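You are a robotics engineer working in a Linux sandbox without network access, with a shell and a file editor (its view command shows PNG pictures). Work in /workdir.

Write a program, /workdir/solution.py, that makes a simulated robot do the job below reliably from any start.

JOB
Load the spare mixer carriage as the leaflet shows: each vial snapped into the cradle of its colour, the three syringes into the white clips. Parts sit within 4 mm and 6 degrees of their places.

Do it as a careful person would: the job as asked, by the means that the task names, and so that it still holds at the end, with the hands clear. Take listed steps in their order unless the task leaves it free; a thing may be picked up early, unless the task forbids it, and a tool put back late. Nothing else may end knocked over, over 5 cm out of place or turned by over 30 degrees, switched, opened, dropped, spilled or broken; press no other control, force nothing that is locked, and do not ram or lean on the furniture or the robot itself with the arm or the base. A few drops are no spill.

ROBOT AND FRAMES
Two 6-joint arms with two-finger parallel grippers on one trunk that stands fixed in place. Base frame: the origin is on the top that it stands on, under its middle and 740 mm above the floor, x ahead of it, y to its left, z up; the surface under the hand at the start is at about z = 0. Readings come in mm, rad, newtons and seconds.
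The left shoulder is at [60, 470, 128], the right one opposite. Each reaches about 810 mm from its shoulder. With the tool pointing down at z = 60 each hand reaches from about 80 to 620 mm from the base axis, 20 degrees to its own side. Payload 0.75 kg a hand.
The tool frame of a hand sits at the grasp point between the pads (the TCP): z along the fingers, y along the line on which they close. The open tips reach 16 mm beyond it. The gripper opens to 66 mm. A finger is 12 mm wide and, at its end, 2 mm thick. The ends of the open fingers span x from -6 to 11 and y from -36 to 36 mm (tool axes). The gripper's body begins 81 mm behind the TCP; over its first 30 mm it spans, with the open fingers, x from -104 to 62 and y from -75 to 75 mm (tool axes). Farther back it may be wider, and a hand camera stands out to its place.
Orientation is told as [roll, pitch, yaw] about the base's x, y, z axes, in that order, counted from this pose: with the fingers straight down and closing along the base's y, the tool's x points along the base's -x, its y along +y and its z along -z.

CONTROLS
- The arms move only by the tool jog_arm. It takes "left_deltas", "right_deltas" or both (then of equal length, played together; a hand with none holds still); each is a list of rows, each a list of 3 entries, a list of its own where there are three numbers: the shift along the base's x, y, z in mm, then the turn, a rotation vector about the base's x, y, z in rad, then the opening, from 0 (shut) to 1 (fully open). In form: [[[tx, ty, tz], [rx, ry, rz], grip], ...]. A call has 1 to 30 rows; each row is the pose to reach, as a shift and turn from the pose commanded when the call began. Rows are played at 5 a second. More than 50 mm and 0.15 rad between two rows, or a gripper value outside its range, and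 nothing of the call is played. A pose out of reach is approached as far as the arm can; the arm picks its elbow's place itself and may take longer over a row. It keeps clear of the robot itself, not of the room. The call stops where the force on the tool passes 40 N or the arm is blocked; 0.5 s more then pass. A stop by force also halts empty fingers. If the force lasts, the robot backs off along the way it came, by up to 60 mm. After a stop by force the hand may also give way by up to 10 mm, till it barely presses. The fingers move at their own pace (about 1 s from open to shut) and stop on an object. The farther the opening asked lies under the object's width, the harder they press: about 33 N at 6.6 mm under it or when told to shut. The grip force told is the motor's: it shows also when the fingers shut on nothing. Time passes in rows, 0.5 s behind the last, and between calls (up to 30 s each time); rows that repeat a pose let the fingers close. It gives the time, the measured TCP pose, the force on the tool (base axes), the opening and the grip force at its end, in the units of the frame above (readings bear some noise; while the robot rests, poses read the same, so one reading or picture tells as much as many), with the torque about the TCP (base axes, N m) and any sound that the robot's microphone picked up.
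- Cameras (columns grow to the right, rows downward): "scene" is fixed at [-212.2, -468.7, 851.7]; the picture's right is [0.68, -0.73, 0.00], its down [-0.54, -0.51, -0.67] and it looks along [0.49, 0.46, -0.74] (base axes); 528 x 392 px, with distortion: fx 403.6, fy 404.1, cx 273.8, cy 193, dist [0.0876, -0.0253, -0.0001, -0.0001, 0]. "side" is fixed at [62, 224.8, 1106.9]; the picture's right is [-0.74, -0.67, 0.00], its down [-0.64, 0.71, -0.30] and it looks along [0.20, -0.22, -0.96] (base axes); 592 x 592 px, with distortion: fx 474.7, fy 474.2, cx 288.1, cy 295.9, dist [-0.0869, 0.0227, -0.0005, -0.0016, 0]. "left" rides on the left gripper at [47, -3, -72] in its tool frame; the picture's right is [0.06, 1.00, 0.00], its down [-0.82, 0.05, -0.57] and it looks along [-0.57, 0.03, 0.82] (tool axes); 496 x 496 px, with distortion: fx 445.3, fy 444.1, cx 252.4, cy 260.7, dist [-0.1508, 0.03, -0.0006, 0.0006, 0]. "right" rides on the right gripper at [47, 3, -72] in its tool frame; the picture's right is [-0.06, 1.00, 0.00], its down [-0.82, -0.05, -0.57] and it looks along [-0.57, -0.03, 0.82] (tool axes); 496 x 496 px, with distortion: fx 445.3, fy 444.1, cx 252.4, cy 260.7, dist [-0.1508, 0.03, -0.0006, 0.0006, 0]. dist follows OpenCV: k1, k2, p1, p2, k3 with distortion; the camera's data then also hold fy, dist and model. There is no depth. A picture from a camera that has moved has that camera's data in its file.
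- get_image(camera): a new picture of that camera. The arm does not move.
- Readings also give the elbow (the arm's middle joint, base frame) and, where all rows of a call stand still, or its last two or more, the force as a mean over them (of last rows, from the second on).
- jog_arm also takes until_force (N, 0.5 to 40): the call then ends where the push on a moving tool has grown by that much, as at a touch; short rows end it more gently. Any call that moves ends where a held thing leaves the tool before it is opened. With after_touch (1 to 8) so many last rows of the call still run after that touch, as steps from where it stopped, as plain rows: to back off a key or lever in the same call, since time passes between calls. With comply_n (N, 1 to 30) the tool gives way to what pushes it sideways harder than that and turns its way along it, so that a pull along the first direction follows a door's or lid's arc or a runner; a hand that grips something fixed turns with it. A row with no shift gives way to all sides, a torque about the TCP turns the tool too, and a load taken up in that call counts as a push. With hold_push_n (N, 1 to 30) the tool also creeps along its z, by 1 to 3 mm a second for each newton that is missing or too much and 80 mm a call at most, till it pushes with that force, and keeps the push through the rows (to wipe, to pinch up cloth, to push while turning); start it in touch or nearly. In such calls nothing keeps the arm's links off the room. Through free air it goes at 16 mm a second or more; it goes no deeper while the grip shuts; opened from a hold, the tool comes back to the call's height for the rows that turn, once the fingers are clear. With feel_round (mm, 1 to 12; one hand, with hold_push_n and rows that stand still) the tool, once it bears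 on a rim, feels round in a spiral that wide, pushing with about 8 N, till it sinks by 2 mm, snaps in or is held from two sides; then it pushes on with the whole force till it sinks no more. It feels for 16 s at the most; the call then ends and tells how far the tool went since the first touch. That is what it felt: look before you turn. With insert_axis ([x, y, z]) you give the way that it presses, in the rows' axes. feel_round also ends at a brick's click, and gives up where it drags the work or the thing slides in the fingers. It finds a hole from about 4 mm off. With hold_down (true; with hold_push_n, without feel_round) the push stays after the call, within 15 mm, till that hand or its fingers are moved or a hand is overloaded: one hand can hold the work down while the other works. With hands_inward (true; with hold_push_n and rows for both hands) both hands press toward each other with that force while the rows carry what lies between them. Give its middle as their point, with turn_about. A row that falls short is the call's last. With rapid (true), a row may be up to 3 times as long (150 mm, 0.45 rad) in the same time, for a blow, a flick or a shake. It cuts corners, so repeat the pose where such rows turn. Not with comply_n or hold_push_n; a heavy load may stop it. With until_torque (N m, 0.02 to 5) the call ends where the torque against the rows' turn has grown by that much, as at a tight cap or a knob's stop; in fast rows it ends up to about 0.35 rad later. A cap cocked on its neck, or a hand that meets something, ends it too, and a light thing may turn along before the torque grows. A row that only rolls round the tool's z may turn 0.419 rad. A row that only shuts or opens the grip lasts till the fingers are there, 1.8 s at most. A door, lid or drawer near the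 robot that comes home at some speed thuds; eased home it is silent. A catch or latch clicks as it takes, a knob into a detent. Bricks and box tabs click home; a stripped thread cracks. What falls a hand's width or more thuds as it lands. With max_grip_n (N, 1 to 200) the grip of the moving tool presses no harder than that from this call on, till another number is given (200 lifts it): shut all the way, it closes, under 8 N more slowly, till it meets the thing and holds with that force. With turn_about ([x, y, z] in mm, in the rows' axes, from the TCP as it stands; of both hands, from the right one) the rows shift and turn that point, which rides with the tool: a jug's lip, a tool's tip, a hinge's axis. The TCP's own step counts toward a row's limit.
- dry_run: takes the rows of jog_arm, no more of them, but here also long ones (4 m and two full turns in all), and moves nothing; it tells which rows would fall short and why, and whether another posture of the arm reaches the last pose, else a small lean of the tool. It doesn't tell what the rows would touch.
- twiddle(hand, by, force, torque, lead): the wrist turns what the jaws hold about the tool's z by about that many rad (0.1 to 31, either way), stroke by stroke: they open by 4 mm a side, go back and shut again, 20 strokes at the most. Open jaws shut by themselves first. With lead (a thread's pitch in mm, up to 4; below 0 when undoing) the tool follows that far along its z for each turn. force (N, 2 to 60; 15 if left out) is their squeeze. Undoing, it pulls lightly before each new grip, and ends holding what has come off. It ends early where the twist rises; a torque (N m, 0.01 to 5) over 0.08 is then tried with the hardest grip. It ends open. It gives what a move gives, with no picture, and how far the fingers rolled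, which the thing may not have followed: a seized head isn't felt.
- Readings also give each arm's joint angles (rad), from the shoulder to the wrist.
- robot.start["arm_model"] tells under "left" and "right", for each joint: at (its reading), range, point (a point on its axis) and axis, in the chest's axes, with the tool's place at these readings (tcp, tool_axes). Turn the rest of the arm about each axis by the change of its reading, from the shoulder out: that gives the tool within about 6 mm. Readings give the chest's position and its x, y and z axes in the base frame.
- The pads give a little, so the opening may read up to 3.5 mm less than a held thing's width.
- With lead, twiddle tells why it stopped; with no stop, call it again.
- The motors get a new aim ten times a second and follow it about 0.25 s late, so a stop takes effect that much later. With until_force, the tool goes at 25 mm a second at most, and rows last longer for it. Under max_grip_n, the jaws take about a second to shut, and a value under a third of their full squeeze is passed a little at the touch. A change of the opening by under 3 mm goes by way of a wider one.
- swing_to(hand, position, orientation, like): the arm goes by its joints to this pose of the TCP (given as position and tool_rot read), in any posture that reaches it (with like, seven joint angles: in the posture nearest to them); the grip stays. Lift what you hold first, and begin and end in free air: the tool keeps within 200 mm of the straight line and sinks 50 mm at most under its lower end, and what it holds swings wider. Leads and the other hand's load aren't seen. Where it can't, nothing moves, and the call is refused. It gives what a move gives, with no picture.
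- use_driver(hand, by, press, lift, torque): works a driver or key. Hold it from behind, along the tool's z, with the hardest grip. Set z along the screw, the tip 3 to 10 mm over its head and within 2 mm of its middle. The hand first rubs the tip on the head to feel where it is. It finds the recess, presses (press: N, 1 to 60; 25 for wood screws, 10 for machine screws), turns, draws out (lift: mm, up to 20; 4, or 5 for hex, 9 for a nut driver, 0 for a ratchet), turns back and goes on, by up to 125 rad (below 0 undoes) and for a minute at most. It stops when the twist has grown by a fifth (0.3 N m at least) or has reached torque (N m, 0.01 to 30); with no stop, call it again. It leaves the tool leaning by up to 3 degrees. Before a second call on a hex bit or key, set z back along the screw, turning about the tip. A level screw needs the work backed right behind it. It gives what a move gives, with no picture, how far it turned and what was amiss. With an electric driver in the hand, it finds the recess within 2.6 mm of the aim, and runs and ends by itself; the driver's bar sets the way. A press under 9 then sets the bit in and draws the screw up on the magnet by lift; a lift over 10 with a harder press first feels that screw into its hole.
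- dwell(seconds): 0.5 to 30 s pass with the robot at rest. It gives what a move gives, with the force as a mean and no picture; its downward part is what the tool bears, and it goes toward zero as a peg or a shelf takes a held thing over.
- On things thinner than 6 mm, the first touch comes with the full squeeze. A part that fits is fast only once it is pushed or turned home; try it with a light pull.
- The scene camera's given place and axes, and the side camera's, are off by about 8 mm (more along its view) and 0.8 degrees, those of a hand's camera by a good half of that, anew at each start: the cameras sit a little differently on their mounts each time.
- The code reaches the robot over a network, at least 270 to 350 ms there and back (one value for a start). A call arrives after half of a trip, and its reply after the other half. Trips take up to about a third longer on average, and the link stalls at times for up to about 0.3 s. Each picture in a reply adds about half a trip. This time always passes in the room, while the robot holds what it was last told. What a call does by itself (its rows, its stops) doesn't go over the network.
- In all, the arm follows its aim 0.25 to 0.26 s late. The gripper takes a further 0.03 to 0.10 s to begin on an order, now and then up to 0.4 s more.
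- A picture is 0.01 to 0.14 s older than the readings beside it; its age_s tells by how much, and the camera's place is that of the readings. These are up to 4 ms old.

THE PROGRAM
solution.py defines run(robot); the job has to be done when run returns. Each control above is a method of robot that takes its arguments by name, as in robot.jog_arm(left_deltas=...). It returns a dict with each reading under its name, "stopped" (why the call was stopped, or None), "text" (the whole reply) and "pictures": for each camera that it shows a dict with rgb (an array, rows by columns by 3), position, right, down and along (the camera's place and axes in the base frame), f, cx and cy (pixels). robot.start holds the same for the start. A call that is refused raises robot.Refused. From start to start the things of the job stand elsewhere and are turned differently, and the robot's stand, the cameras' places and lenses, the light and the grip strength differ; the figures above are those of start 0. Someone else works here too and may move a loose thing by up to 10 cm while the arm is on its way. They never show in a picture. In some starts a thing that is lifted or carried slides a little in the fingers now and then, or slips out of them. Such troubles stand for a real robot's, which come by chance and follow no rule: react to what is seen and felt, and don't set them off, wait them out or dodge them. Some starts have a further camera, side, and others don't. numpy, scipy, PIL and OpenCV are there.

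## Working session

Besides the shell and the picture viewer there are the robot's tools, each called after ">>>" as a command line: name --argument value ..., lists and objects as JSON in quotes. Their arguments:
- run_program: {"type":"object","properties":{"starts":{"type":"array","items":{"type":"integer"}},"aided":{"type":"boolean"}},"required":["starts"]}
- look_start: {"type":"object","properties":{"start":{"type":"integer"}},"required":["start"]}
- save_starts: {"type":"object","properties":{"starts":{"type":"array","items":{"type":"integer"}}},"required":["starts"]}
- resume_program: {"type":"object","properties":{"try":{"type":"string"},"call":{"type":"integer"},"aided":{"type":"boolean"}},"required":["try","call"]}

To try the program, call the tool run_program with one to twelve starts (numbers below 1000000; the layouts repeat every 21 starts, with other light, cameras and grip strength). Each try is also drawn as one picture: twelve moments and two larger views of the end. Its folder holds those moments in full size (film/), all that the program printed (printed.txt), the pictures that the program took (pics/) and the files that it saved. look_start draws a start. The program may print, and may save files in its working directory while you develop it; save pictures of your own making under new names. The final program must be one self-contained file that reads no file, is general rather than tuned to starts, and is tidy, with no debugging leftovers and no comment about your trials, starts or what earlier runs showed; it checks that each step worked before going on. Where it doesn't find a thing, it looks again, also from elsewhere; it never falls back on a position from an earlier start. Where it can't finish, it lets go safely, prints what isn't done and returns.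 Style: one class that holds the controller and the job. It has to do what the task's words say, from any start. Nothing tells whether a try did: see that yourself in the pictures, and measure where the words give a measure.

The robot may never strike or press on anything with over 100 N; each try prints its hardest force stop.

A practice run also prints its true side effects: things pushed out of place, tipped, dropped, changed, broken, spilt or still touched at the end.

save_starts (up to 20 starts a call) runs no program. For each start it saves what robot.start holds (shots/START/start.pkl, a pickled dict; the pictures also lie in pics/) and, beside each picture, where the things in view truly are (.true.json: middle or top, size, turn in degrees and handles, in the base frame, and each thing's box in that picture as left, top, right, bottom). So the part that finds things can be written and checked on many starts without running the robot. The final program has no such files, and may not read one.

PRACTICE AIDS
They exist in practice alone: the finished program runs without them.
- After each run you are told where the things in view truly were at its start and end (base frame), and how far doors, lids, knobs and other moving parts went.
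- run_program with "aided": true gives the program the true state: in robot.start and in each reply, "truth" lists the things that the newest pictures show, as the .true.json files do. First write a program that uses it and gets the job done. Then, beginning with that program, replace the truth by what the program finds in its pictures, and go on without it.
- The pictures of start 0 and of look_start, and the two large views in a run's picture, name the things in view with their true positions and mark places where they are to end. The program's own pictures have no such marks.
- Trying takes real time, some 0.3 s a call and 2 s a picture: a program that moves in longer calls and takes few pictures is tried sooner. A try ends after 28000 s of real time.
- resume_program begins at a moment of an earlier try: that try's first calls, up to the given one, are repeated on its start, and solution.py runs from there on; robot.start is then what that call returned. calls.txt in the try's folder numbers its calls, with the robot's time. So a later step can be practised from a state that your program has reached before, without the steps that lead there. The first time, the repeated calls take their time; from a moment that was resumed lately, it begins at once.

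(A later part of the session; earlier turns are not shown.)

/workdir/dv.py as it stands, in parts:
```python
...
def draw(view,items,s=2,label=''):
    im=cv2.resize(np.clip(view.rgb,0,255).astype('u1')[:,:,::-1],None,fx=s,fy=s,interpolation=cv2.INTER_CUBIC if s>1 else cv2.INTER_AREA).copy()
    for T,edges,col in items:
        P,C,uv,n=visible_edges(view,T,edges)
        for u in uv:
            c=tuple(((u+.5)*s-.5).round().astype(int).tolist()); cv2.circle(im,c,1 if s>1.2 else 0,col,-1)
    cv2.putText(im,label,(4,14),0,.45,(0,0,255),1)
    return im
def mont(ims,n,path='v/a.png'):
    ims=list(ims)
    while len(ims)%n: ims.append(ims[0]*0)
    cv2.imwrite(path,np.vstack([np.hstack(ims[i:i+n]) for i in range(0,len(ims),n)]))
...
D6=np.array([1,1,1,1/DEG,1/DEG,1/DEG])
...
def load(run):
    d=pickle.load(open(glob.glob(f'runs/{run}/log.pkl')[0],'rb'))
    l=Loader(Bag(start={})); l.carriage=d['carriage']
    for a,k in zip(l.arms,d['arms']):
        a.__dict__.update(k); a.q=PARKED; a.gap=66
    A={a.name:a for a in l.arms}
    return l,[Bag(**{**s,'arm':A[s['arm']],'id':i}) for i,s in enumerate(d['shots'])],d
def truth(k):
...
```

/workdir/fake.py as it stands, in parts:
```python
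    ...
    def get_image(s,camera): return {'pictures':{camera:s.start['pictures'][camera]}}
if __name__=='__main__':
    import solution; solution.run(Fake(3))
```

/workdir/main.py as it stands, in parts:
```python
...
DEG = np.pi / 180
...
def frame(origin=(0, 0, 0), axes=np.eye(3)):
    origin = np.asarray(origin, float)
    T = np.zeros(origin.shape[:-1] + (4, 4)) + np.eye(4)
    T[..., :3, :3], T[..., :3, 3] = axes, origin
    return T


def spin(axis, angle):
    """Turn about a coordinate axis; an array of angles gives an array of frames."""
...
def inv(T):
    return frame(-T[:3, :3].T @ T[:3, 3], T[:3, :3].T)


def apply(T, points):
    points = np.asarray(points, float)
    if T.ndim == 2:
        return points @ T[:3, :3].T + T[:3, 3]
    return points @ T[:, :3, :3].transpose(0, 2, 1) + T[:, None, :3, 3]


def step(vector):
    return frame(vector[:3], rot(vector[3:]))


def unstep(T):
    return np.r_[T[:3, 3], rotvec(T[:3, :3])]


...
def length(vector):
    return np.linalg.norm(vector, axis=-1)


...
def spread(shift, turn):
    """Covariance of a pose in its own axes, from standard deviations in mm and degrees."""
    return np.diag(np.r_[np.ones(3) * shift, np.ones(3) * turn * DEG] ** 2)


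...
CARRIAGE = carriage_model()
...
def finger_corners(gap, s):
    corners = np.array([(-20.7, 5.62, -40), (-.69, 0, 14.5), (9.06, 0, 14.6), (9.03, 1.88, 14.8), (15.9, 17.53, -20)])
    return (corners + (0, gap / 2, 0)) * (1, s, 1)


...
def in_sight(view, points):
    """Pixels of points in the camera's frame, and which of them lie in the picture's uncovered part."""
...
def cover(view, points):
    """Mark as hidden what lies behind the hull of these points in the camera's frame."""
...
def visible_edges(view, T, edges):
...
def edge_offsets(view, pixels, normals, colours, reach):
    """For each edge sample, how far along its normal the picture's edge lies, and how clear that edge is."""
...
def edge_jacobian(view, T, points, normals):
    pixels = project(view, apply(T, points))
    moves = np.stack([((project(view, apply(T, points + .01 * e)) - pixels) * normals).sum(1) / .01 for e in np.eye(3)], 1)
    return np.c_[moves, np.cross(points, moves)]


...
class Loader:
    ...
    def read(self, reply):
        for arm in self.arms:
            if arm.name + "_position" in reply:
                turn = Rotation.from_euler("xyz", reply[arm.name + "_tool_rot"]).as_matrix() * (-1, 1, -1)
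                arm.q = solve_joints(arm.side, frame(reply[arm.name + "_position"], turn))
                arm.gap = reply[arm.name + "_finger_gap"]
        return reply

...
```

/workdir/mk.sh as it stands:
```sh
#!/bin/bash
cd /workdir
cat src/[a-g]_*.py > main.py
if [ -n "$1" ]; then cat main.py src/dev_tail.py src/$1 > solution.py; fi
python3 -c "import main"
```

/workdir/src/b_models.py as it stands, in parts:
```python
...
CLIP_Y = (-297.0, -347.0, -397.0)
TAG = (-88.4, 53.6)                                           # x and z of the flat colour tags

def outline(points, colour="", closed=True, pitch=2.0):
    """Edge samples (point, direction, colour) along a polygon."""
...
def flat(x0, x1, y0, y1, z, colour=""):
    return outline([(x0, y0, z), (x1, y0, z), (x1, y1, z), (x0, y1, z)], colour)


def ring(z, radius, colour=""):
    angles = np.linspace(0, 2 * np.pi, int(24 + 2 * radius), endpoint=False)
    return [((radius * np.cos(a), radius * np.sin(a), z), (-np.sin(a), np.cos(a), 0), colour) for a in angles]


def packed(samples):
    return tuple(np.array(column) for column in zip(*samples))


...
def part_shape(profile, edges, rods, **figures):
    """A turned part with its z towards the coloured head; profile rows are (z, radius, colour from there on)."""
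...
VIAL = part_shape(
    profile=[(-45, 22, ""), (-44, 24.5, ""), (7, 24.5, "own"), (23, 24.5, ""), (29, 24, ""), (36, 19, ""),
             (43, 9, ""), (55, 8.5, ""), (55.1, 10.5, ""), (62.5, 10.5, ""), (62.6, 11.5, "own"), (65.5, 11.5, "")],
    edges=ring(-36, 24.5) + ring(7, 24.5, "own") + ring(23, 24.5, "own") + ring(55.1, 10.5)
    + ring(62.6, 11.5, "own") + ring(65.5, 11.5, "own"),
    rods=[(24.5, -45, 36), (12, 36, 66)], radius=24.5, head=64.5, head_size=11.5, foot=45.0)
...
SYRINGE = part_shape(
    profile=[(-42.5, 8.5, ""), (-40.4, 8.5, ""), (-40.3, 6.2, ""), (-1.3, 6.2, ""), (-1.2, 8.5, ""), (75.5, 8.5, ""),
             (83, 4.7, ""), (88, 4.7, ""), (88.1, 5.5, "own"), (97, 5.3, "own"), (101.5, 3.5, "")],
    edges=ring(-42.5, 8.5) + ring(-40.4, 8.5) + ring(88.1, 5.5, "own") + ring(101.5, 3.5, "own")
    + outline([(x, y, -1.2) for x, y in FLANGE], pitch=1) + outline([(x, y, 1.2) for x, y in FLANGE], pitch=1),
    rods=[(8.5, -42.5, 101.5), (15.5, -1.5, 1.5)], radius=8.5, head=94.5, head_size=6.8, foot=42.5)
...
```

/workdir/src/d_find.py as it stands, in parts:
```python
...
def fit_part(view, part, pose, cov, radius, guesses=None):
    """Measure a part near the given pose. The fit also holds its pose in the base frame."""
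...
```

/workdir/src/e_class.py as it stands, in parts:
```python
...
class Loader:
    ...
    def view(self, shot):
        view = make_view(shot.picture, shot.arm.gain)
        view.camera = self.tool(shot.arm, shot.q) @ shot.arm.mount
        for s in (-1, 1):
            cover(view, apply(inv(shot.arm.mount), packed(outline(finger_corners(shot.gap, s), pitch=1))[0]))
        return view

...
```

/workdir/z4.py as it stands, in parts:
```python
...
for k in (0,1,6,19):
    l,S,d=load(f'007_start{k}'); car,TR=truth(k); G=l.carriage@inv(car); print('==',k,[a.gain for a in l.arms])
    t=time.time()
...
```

View /workdir/v/a.png

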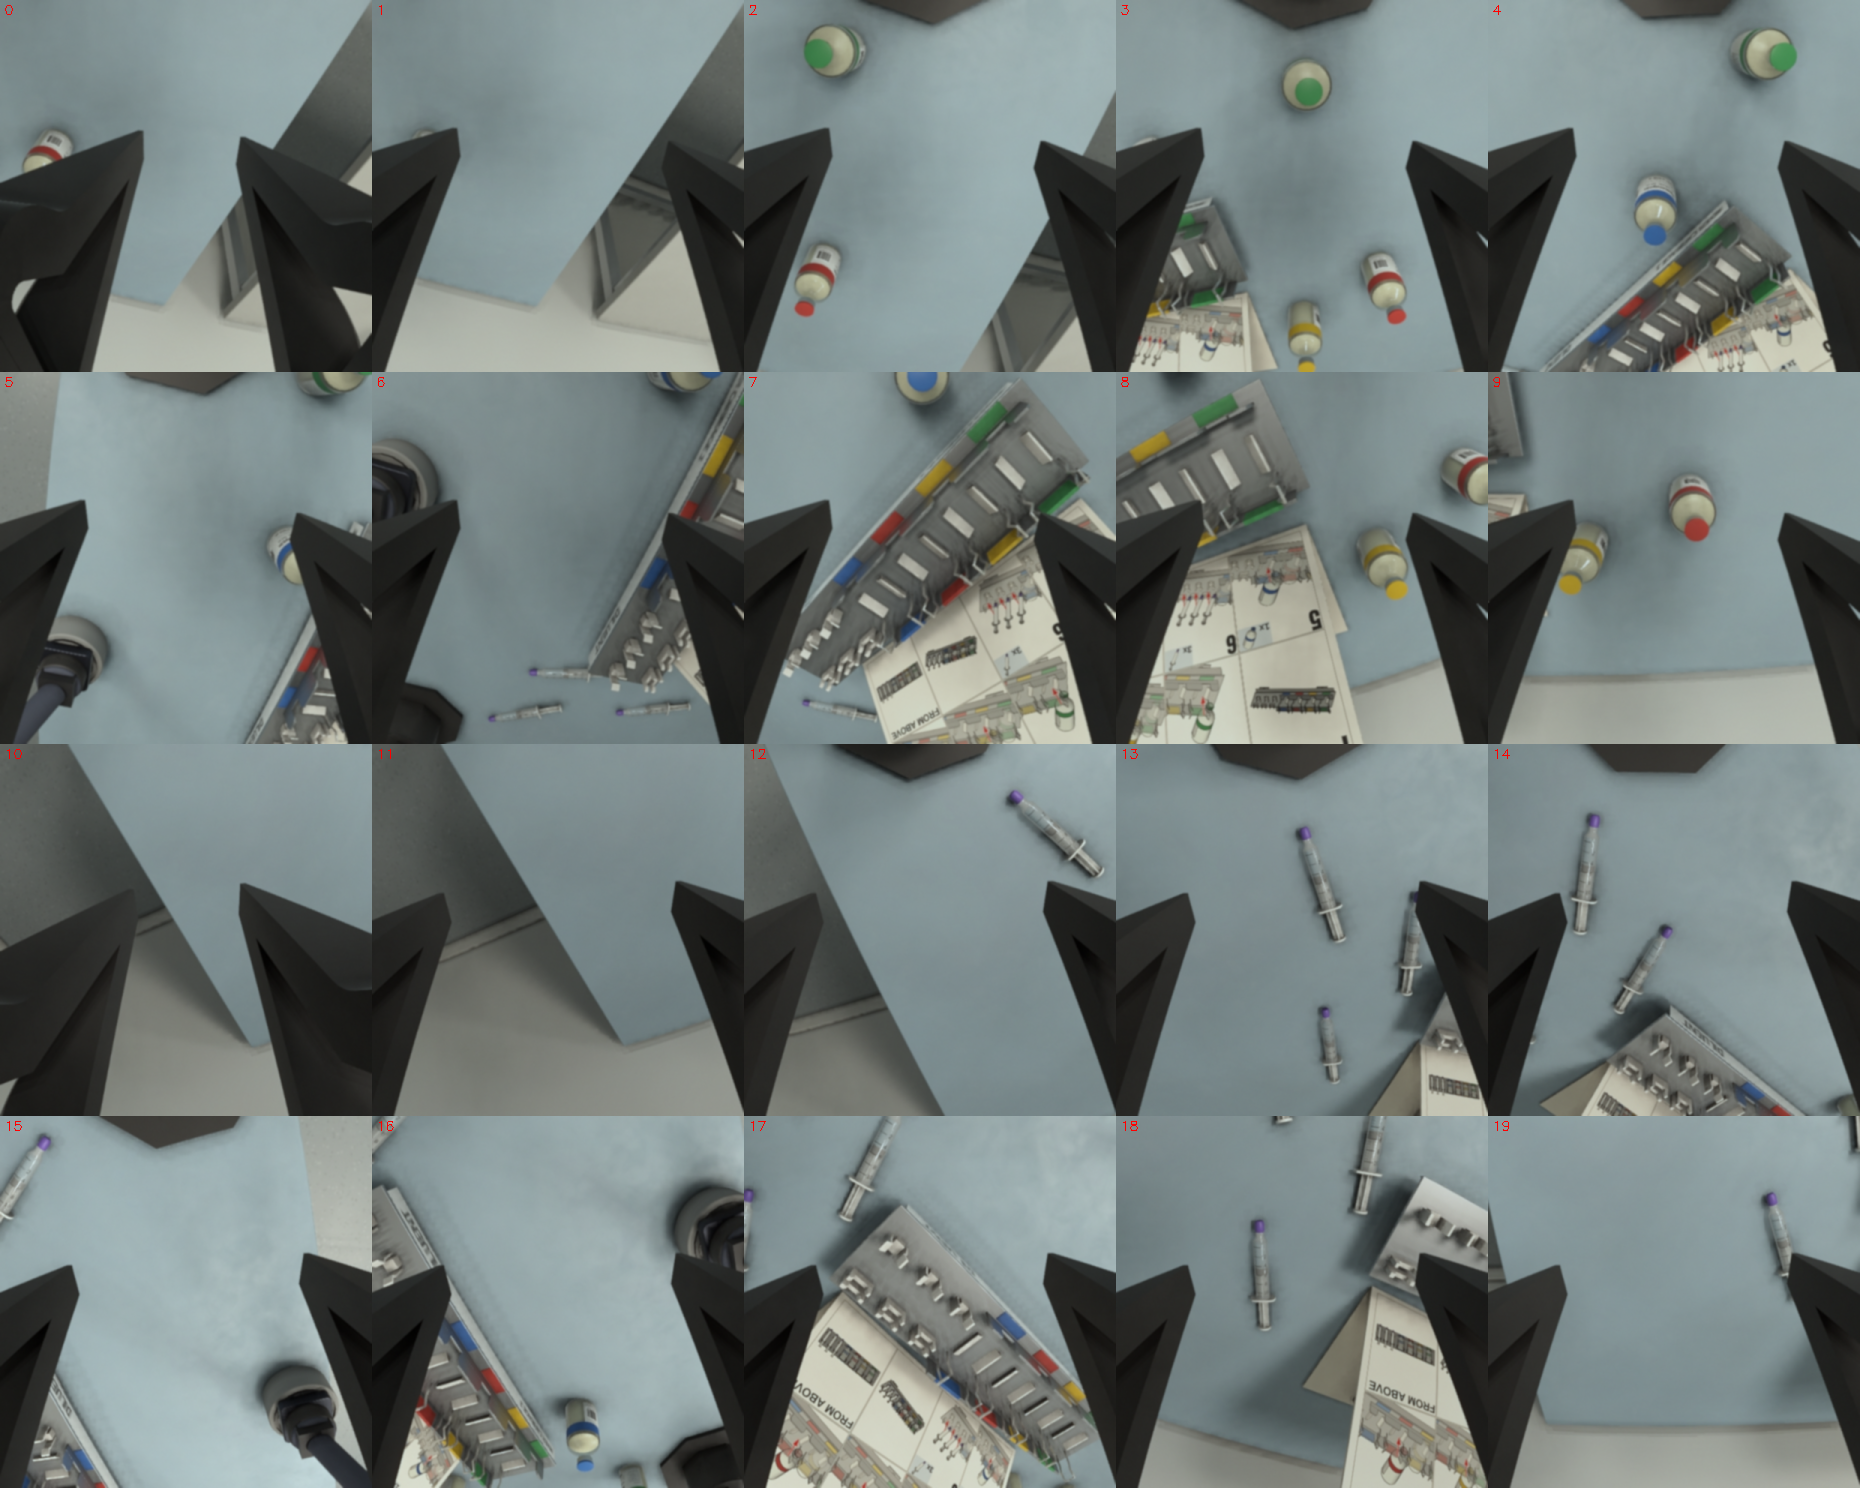

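```bash
cd /workdir; cat >> src/d_find.py <<'E'
def guess_leaflet(views, carriage):
    """The leaflet's pose: where its sheet covers most paper and least else in all the pictures."""
    u, v = (g.ravel() for g in np.meshgrid(np.linspace(-235, 235, 20), np.r_[-35, -12, np.linspace(10, 285, 9)]))
    sheet = np.c_[np.where(v > 0, v * np.sin(LEAFLET_LEAN), v), u, np.maximum(v, 0) * np.cos(LEAFLET_LEAN)]
    inside = (np.abs(u) < 215) & (v > 0)
    maps = []
    for view in views:
        red, green, blue = cv2.split(view.rgb + 1)
        paper = (red > 1.06 * blue) & (red < 1.35 * blue) & (green > 1.035 * blue) & (green > 150)
        maps.append(cv2.blur(np.float32(np.dstack([paper, blue > 1.06 * red])), (7, 7)))

    def scores(grid):
        points = apply(carriage @ frame(grid * (1, 1, 0)) @ spin(Z, grid[:, 2] * DEG), sheet).reshape(-1, 3)
        total = np.zeros((len(points), 2))
        for view, found in zip(views, maps):
            pixels, keep = in_sight(view, apply(inv(view.camera), points))
            total[keep] += found[pixels[keep, 1].astype(int), pixels[keep, 0].astype(int)]
        paper, table = total.T.reshape(2, len(grid), -1)
        return np.where(inside, paper - 2 * table, -paper).sum(1)

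    grid = np.array(list(product(range(-20, 381, 40), range(-700, 401, 50), (-20, 0, 20))), float)
    for size in (1, 1, .5, .5, .25, .125):
        score = scores(grid)
        best = grid[score.argmax()]
        grid = best + size * np.array(list(product((-20, 0, 20), (-25, 0, 25), (-7, 0, 7))))
    return carriage @ frame(best * (1, 1, 0)) @ spin(Z, best[2] * DEG), score.max()


E
python3 - <<'E'
import re
p='/workdir/src/b_models.py'; s=open(p).read()
s=s.replace("TAG = (-88.4, 53.6) ","LEAFLET_LEAN = 27 * DEG\nTAG = (-88.4, 53.6) ")
open(p,'w').write(s)
E
./mk.sh; cat > z5.py <<'E'
from dv import *
import time
ims=[]
for k,tr in ((0,(588,-40,-4)),(1,(637,-151,3)),(6,None),(19,(581,-93,5))):
    l,S,d=load(f'007_start{k}'); car,TR=truth(k); G=l.carriage@inv(car)
    V=[l.view(s) for s in S if s.id%10>=2]; t=time.time()
    T,sc=guess_leaflet(V,l.carriage); print(k,unstep(inv(G)@T@frame((96.5,0,0)))*D6,tr,sc,time.time()-t)
    e=packed(outline([(0,-210,0),(0,210,0),(134,210,265),(0+134,-210,265)])+flat(0,193,-210,210,0))
    for i in (6,15,14): ims.append(draw(V[i],[(inv(V[i].camera)@T,lambda eye:e,(0,0,255))],.9,f'{k} {i}'))
mont(ims,4)
E
python3 z5.py
cat > z6.py <<'E'
# refine part dimensions over many views
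from dv import *
import sys
def vial(g):
    return part_shape([(-45,22,''),(-44,g.R,''),(g.b0,g.R,'own'),(g.b1,g.R,''),(29,g.r29,''),(36,g.r36,''),(43,g.r43,''),(g.c0-.1,g.rn,''),(g.c0,g.rc,''),(g.k0-.1,g.rc,''),(g.k0,g.rk,'own'),(g.k1,g.rk,'')],
      ring(g.l0,g.R)+ring(g.b0,g.R,'own')+ring(g.b1,g.R,'own')+ring(g.c0,g.rc)+ring(g.k0,g.rk,'own')+ring(g.k1,g.rk,'own'),[(1,0,1)])
PV=dict(R=24.55,b0=7,b1=23,r29=24,r36=19,r43=9,rn=8.5,c0=55.1,rc=10.55,k0=62.6,k1=65.5,rk=11.55,l0=-36)
def syr(g):
    F=[(-g.fx,-g.fy),(-g.fx,g.fy),(-g.wx,g.wy),(g.wx,g.wy),(g.fx,g.fy),(g.fx,-g.fy),(g.wx,-g.wy),(-g.wx,-g.wy)]
    return part_shape([(g.d0,g.rd,''),(g.d1,g.rd,''),(g.d1+.1,g.rp,''),(-1.3,g.rp,''),(-1.2,g.R,''),(g.t0,g.R,''),(g.t1,g.rn,''),(g.k0-.1,g.rn,''),(g.k0,g.rk,'own'),(97,g.rm,'own'),(g.k1,g.re,'')],
      ring(g.d0,g.rd)+ring(g.d1,g.rd)+ring(g.k0,g.rk,'own')+ring(g.k1,g.re,'own')+outline([(x,y,-g.ft) for x,y in F],pitch=1)+outline([(x,y,g.ft) for x,y in F],pitch=1),[(1,0,1)])
PS=dict(d0=-43,d1=-41,rd=8.55,rp=6.2,R=8.55,t0=75.5,t1=83.1,rn=4.7,k0=88.1,rk=5.55,rm=5.3,k1=101.4,re=3.55,fx=8.5,fy=9.1,wx=4.1,wy=15.5,ft=1.2)
def bundle(mk,P,obs,n=8):
    ks=list(P); P0=dict(P)
    for it in range(n):
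        sh=mk(Bag(**P)); shs=[mk(Bag(**{**P,k:P[k]+1e-4})) for k in ks]; A=np.eye(len(ks))*3; b=3*np.array([P0[k]-P[k] for k in ks],float); tot=0
        for o in obs:
            v,col,prior,cov,T=o; e=partial(part_edges,sh,col); pts,C,uv,nn=visible_edges(v,T,e)
            oth=[visible_edges(v,T,partial(part_edges,s,col))[0] for s in shs]
            if len(pts)<12 or any(len(x)!=len(pts) for x in oth): continue
            off,m=edge_offsets(v,uv,nn,C,5 if it<3 else 3); J=edge_jacobian(v,T,pts,nn); K=np.stack([((x-pts)*J[:,:3]).sum(1)/1e-4 for x in oth],1)
            w=m/(1+(off/(2.5 if it<3 else 1))**2)**2; St=np.linalg.inv(cov)*8; Hi=np.linalg.inv(J.T@(J*w[:,None])+St); Bm=J.T@(K*w[:,None]); g=J.T@(w*off)-St@unstep(inv(prior)@T)
            A+=K.T@(K*w[:,None])-Bm.T@Hi@Bm; b+=K.T@(w*off)-Bm.T@Hi@g; o.append((Hi,Bm,g)); tot+=w.sum()
        dd=np.linalg.solve(A,b); P={k:P[k]+x for k,x in zip(ks,dd)}
        for o in obs:
            if len(o)>5: Hi,Bm,g=o.pop(); o[4]=o[4]@step(Hi@(g-Bm@dd))
        print(round(tot),end=' ')
    print({k:round(float(x),2) for k,x in P.items()})
if __name__=='__main__':
    OV=[];OS=[]
    for k in (0,1,6,19):
        l,S,d=load(f'007_start{k}'); car,TR=truth(k); G=l.carriage@inv(car)
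        for s in S:
            if s.id%10<2: continue
            v=l.view(s)
            for col,P in TR:
                sy=col=='purple'; cov=spread((1,1.5,1.5),(1,.3,.3)) if sy else spread((1,1,.7),.2)
                if length(apply(inv(v.camera),(G@P)[:3,3]))>480: continue
                f=fit_part(v,Bag(colour=col,shape=SYRINGE if sy else VIAL),G@P,cov,6)
                if f and f.share>.35 and f.support>110: (OS if sy else OV).append([v,col,inv(v.camera)@G@P,cov,f.T])
            v.ridges={}
    print(len(OV),len(OS)); bundle(vial,PV,OV); bundle(syr,PS,OS)
E
python3 z6.py
```

```text
0 [592.32 -41.64   0.     0.     0.    -3.5 ] (588, -40, -4) 241.367347644642 0.3105123043060303
1 [ 642.32 -154.86    0.      0.      0.      3.5 ] (637, -151, 3) 265.0000007841736 0.28490519523620605
6 [600.65  32.92   0.     0.     0.   -11.25] None 191.02040846273303 0.28162264823913574
19 [587.1  -89.42   0.     0.     0.     5.25] (581, -93, 5) 238.53061305359006 0.2927279472351074
29 34
0 0 0 0 0 0 0 0 {'R': 24.55, 'b0': 7.0, 'b1': 23.0, 'r29': 24.0, 'r36': 19.0, 'r43': 9.0, 'rn': 8.5, 'c0': 55.1, 'rc': 10.55, 'k0': 62.6, 'k1': 65.5, 'rk': 11.55, 'l0': -36.0}
7594 7711 7662 5952 6620 6779 6802 6821 {'d0': -44.25, 'd1': -41.16, 'rd': 8.21, 'rp': 6.31, 'R': 8.61, 't0': 74.95, 't1': 81.91, 'rn': 4.23, 'k0': 87.84, 'rk': 5.08, 'rm': 6.11, 'k1': 100.88, 're': 3.58, 'fx': 8.11, 'fy': 9.24, 'wx': 4.49, 'wy': 15.27, 'ft': 1.55}
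```

View /workdir/v/a.png

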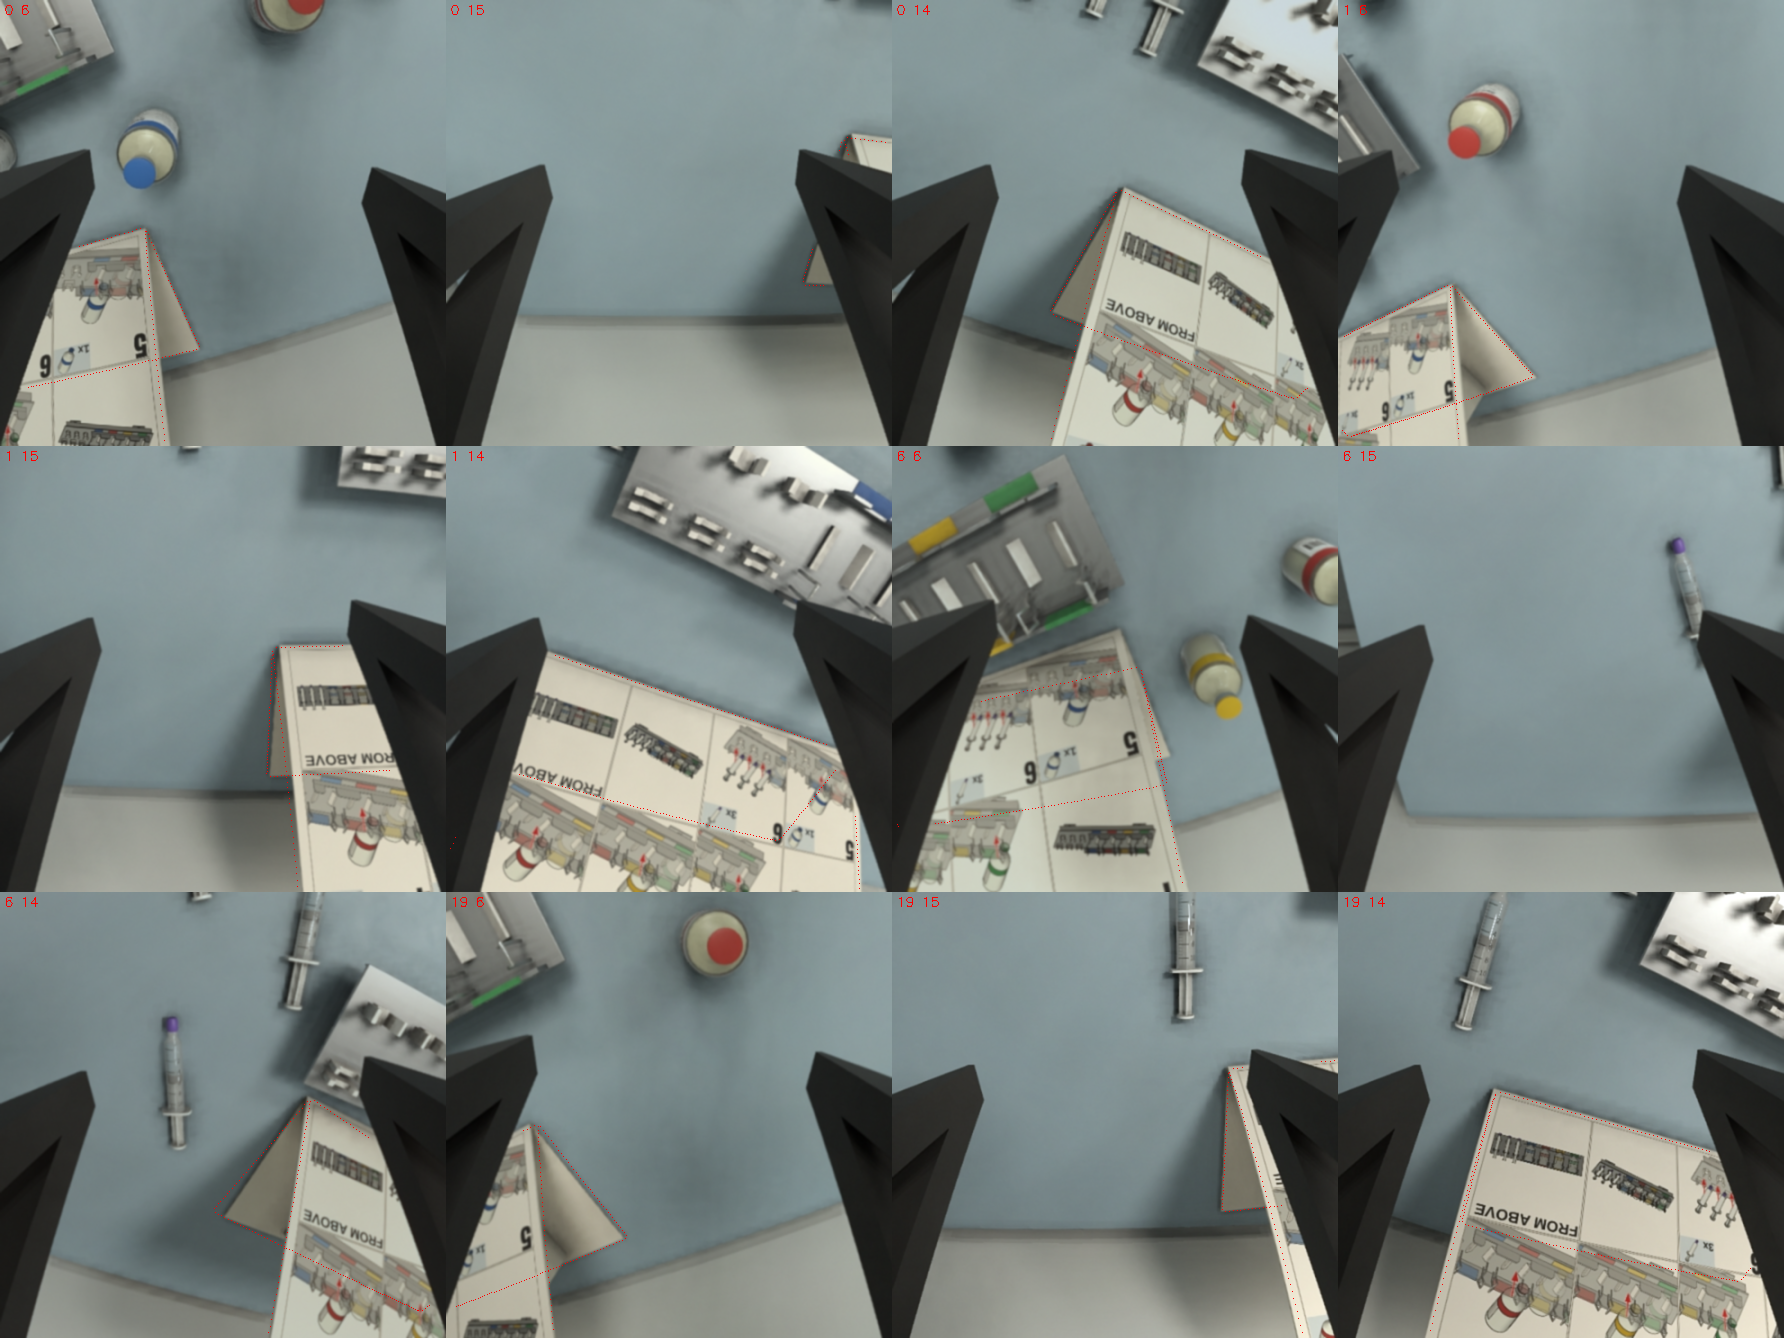

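```bash
cd /workdir; python3 - <<'E'
p='/workdir/src/d_find.py'; s=open(p).read()
i=s.index('def guess_leaflet')
s=s[:i]+'''def guess_leaflet(views, carriage):
    """The pose of the leaflet's foot, from where the pictures show paper and where bare table; None if none shows it."""
    u, v = (g.ravel() for g in np.meshgrid(np.r_[-240, -218, np.linspace(-202, 202, 14), 218, 240], [-30, -8, 8, 30, 70, 120, 200, 280]))
    sheet = np.c_[np.where(v > 0, v * np.sin(LEAFLET_LEAN), v), u, np.maximum(v, 0) * np.cos(LEAFLET_LEAN)]
    inside = (np.abs(u) < 210) & (v > 0)
    maps = []
    for view in views:
        cover(view, apply(inv(view.camera) @ carriage, CARRIAGE.edges[0]))
        red, green, blue = cv2.split(view.rgb + 1)
        paper = (red > 1.04 * blue) & (red < 1.35 * blue) & (green > 1.035 * blue) & (green > 110)
        maps.append(cv2.blur(np.float32(np.dstack([paper, blue > 1.06 * red])), (15, 15)))

    def poses(grid):
        return carriage @ frame(grid * (1, 1, 0)) @ spin(Z, grid[..., 2] * DEG)

    def scores(grid):
        points = apply(poses(grid), sheet).reshape(-1, 3)
        total = np.zeros((len(points), 2))
        for view, found in zip(views, maps):
            pixels, keep = in_sight(view, apply(inv(view.camera), points))
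            total[keep] += found[pixels[keep, 1].astype(int), pixels[keep, 0].astype(int)]
        paper, table = total.T.reshape(2, len(grid), -1)
        return np.where(inside, paper - 2 * table, .3 * table - 2 * paper).sum(1)

    grid = np.array(list(product(range(-20, 381, 30), range(-700, 401, 40), range(-30, 31, 15))), float)
    for size in (1, 1, .5, .5, .25, .125):
        score = scores(grid)
        best = grid[score.argmax()]
        grid = best + size * np.array(list(product(range(-30, 31, 15), (-20, 0, 20), range(-10, 11, 5))))
    return poses(best), score.max()


'''
open(p,'w').write(s)
p='/workdir/src/e_class.py'; s=open(p).read()
s=s.replace("""            cover(view, apply(inv(shot.arm.mount), packed(outline(finger_corners(shot.gap, s), pitch=1))[0]))
""","""            corners = np.r_[finger_corners(shot.gap, s), [(20, s * (shot.gap / 2 + 28), -42), (-20, s * (shot.gap / 2 + 35), -45)]]
            cover(view, apply(inv(shot.arm.mount), packed(outline(corners))[0]))
""")
open(p,'w').write(s)
E
./mk.sh; python3 z5.py; sed -i 's/b1=23,/b1=22.9,/; s/b0=7,/b0=6.9,/' z6.py; python3 z6.py
```

```text
0 [591.04 -38.31   0.     0.     0.    -3.75] (588, -40, -4) 180.95111132338644 0.540985107421875
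1 [ 644.91 -147.79    0.      0.      0.      2.5 ] (637, -151, 3) 194.11600039824842 0.4870281219482422
6 [586.16  43.79   0.     0.     0.    -2.5 ] None 161.4022222371772 0.48580384254455566
19 [587.13 -88.59   0.     0.     0.     5.  ] (581, -93, 5) 184.09200019687415 0.490814208984375
29 34
5478 5818 5908 4847 4972 5083 5032 5171 {'R': 24.53, 'b0': 7.2, 'b1': 22.15, 'r29': 24.17, 'r36': 20.47, 'r43': 8.88, 'rn': 8.91, 'c0': 55.53, 'rc': 10.67, 'k0': 65.84, 'k1': 65.92, 'rk': 11.84, 'l0': -34.77}
7603 7485 7661 6332 6664 6781 6806 6808 {'d0': -44.25, 'd1': -41.16, 'rd': 8.21, 'rp': 6.31, 'R': 8.61, 't0': 74.95, 't1': 81.9, 'rn': 4.23, 'k0': 87.84, 'rk': 5.07, 'rm': 6.12, 'k1': 100.88, 're': 3.57, 'fx': 8.11, 'fy': 9.24, 'wx': 4.5, 'wy': 15.26, 'ft': 1.54}
```

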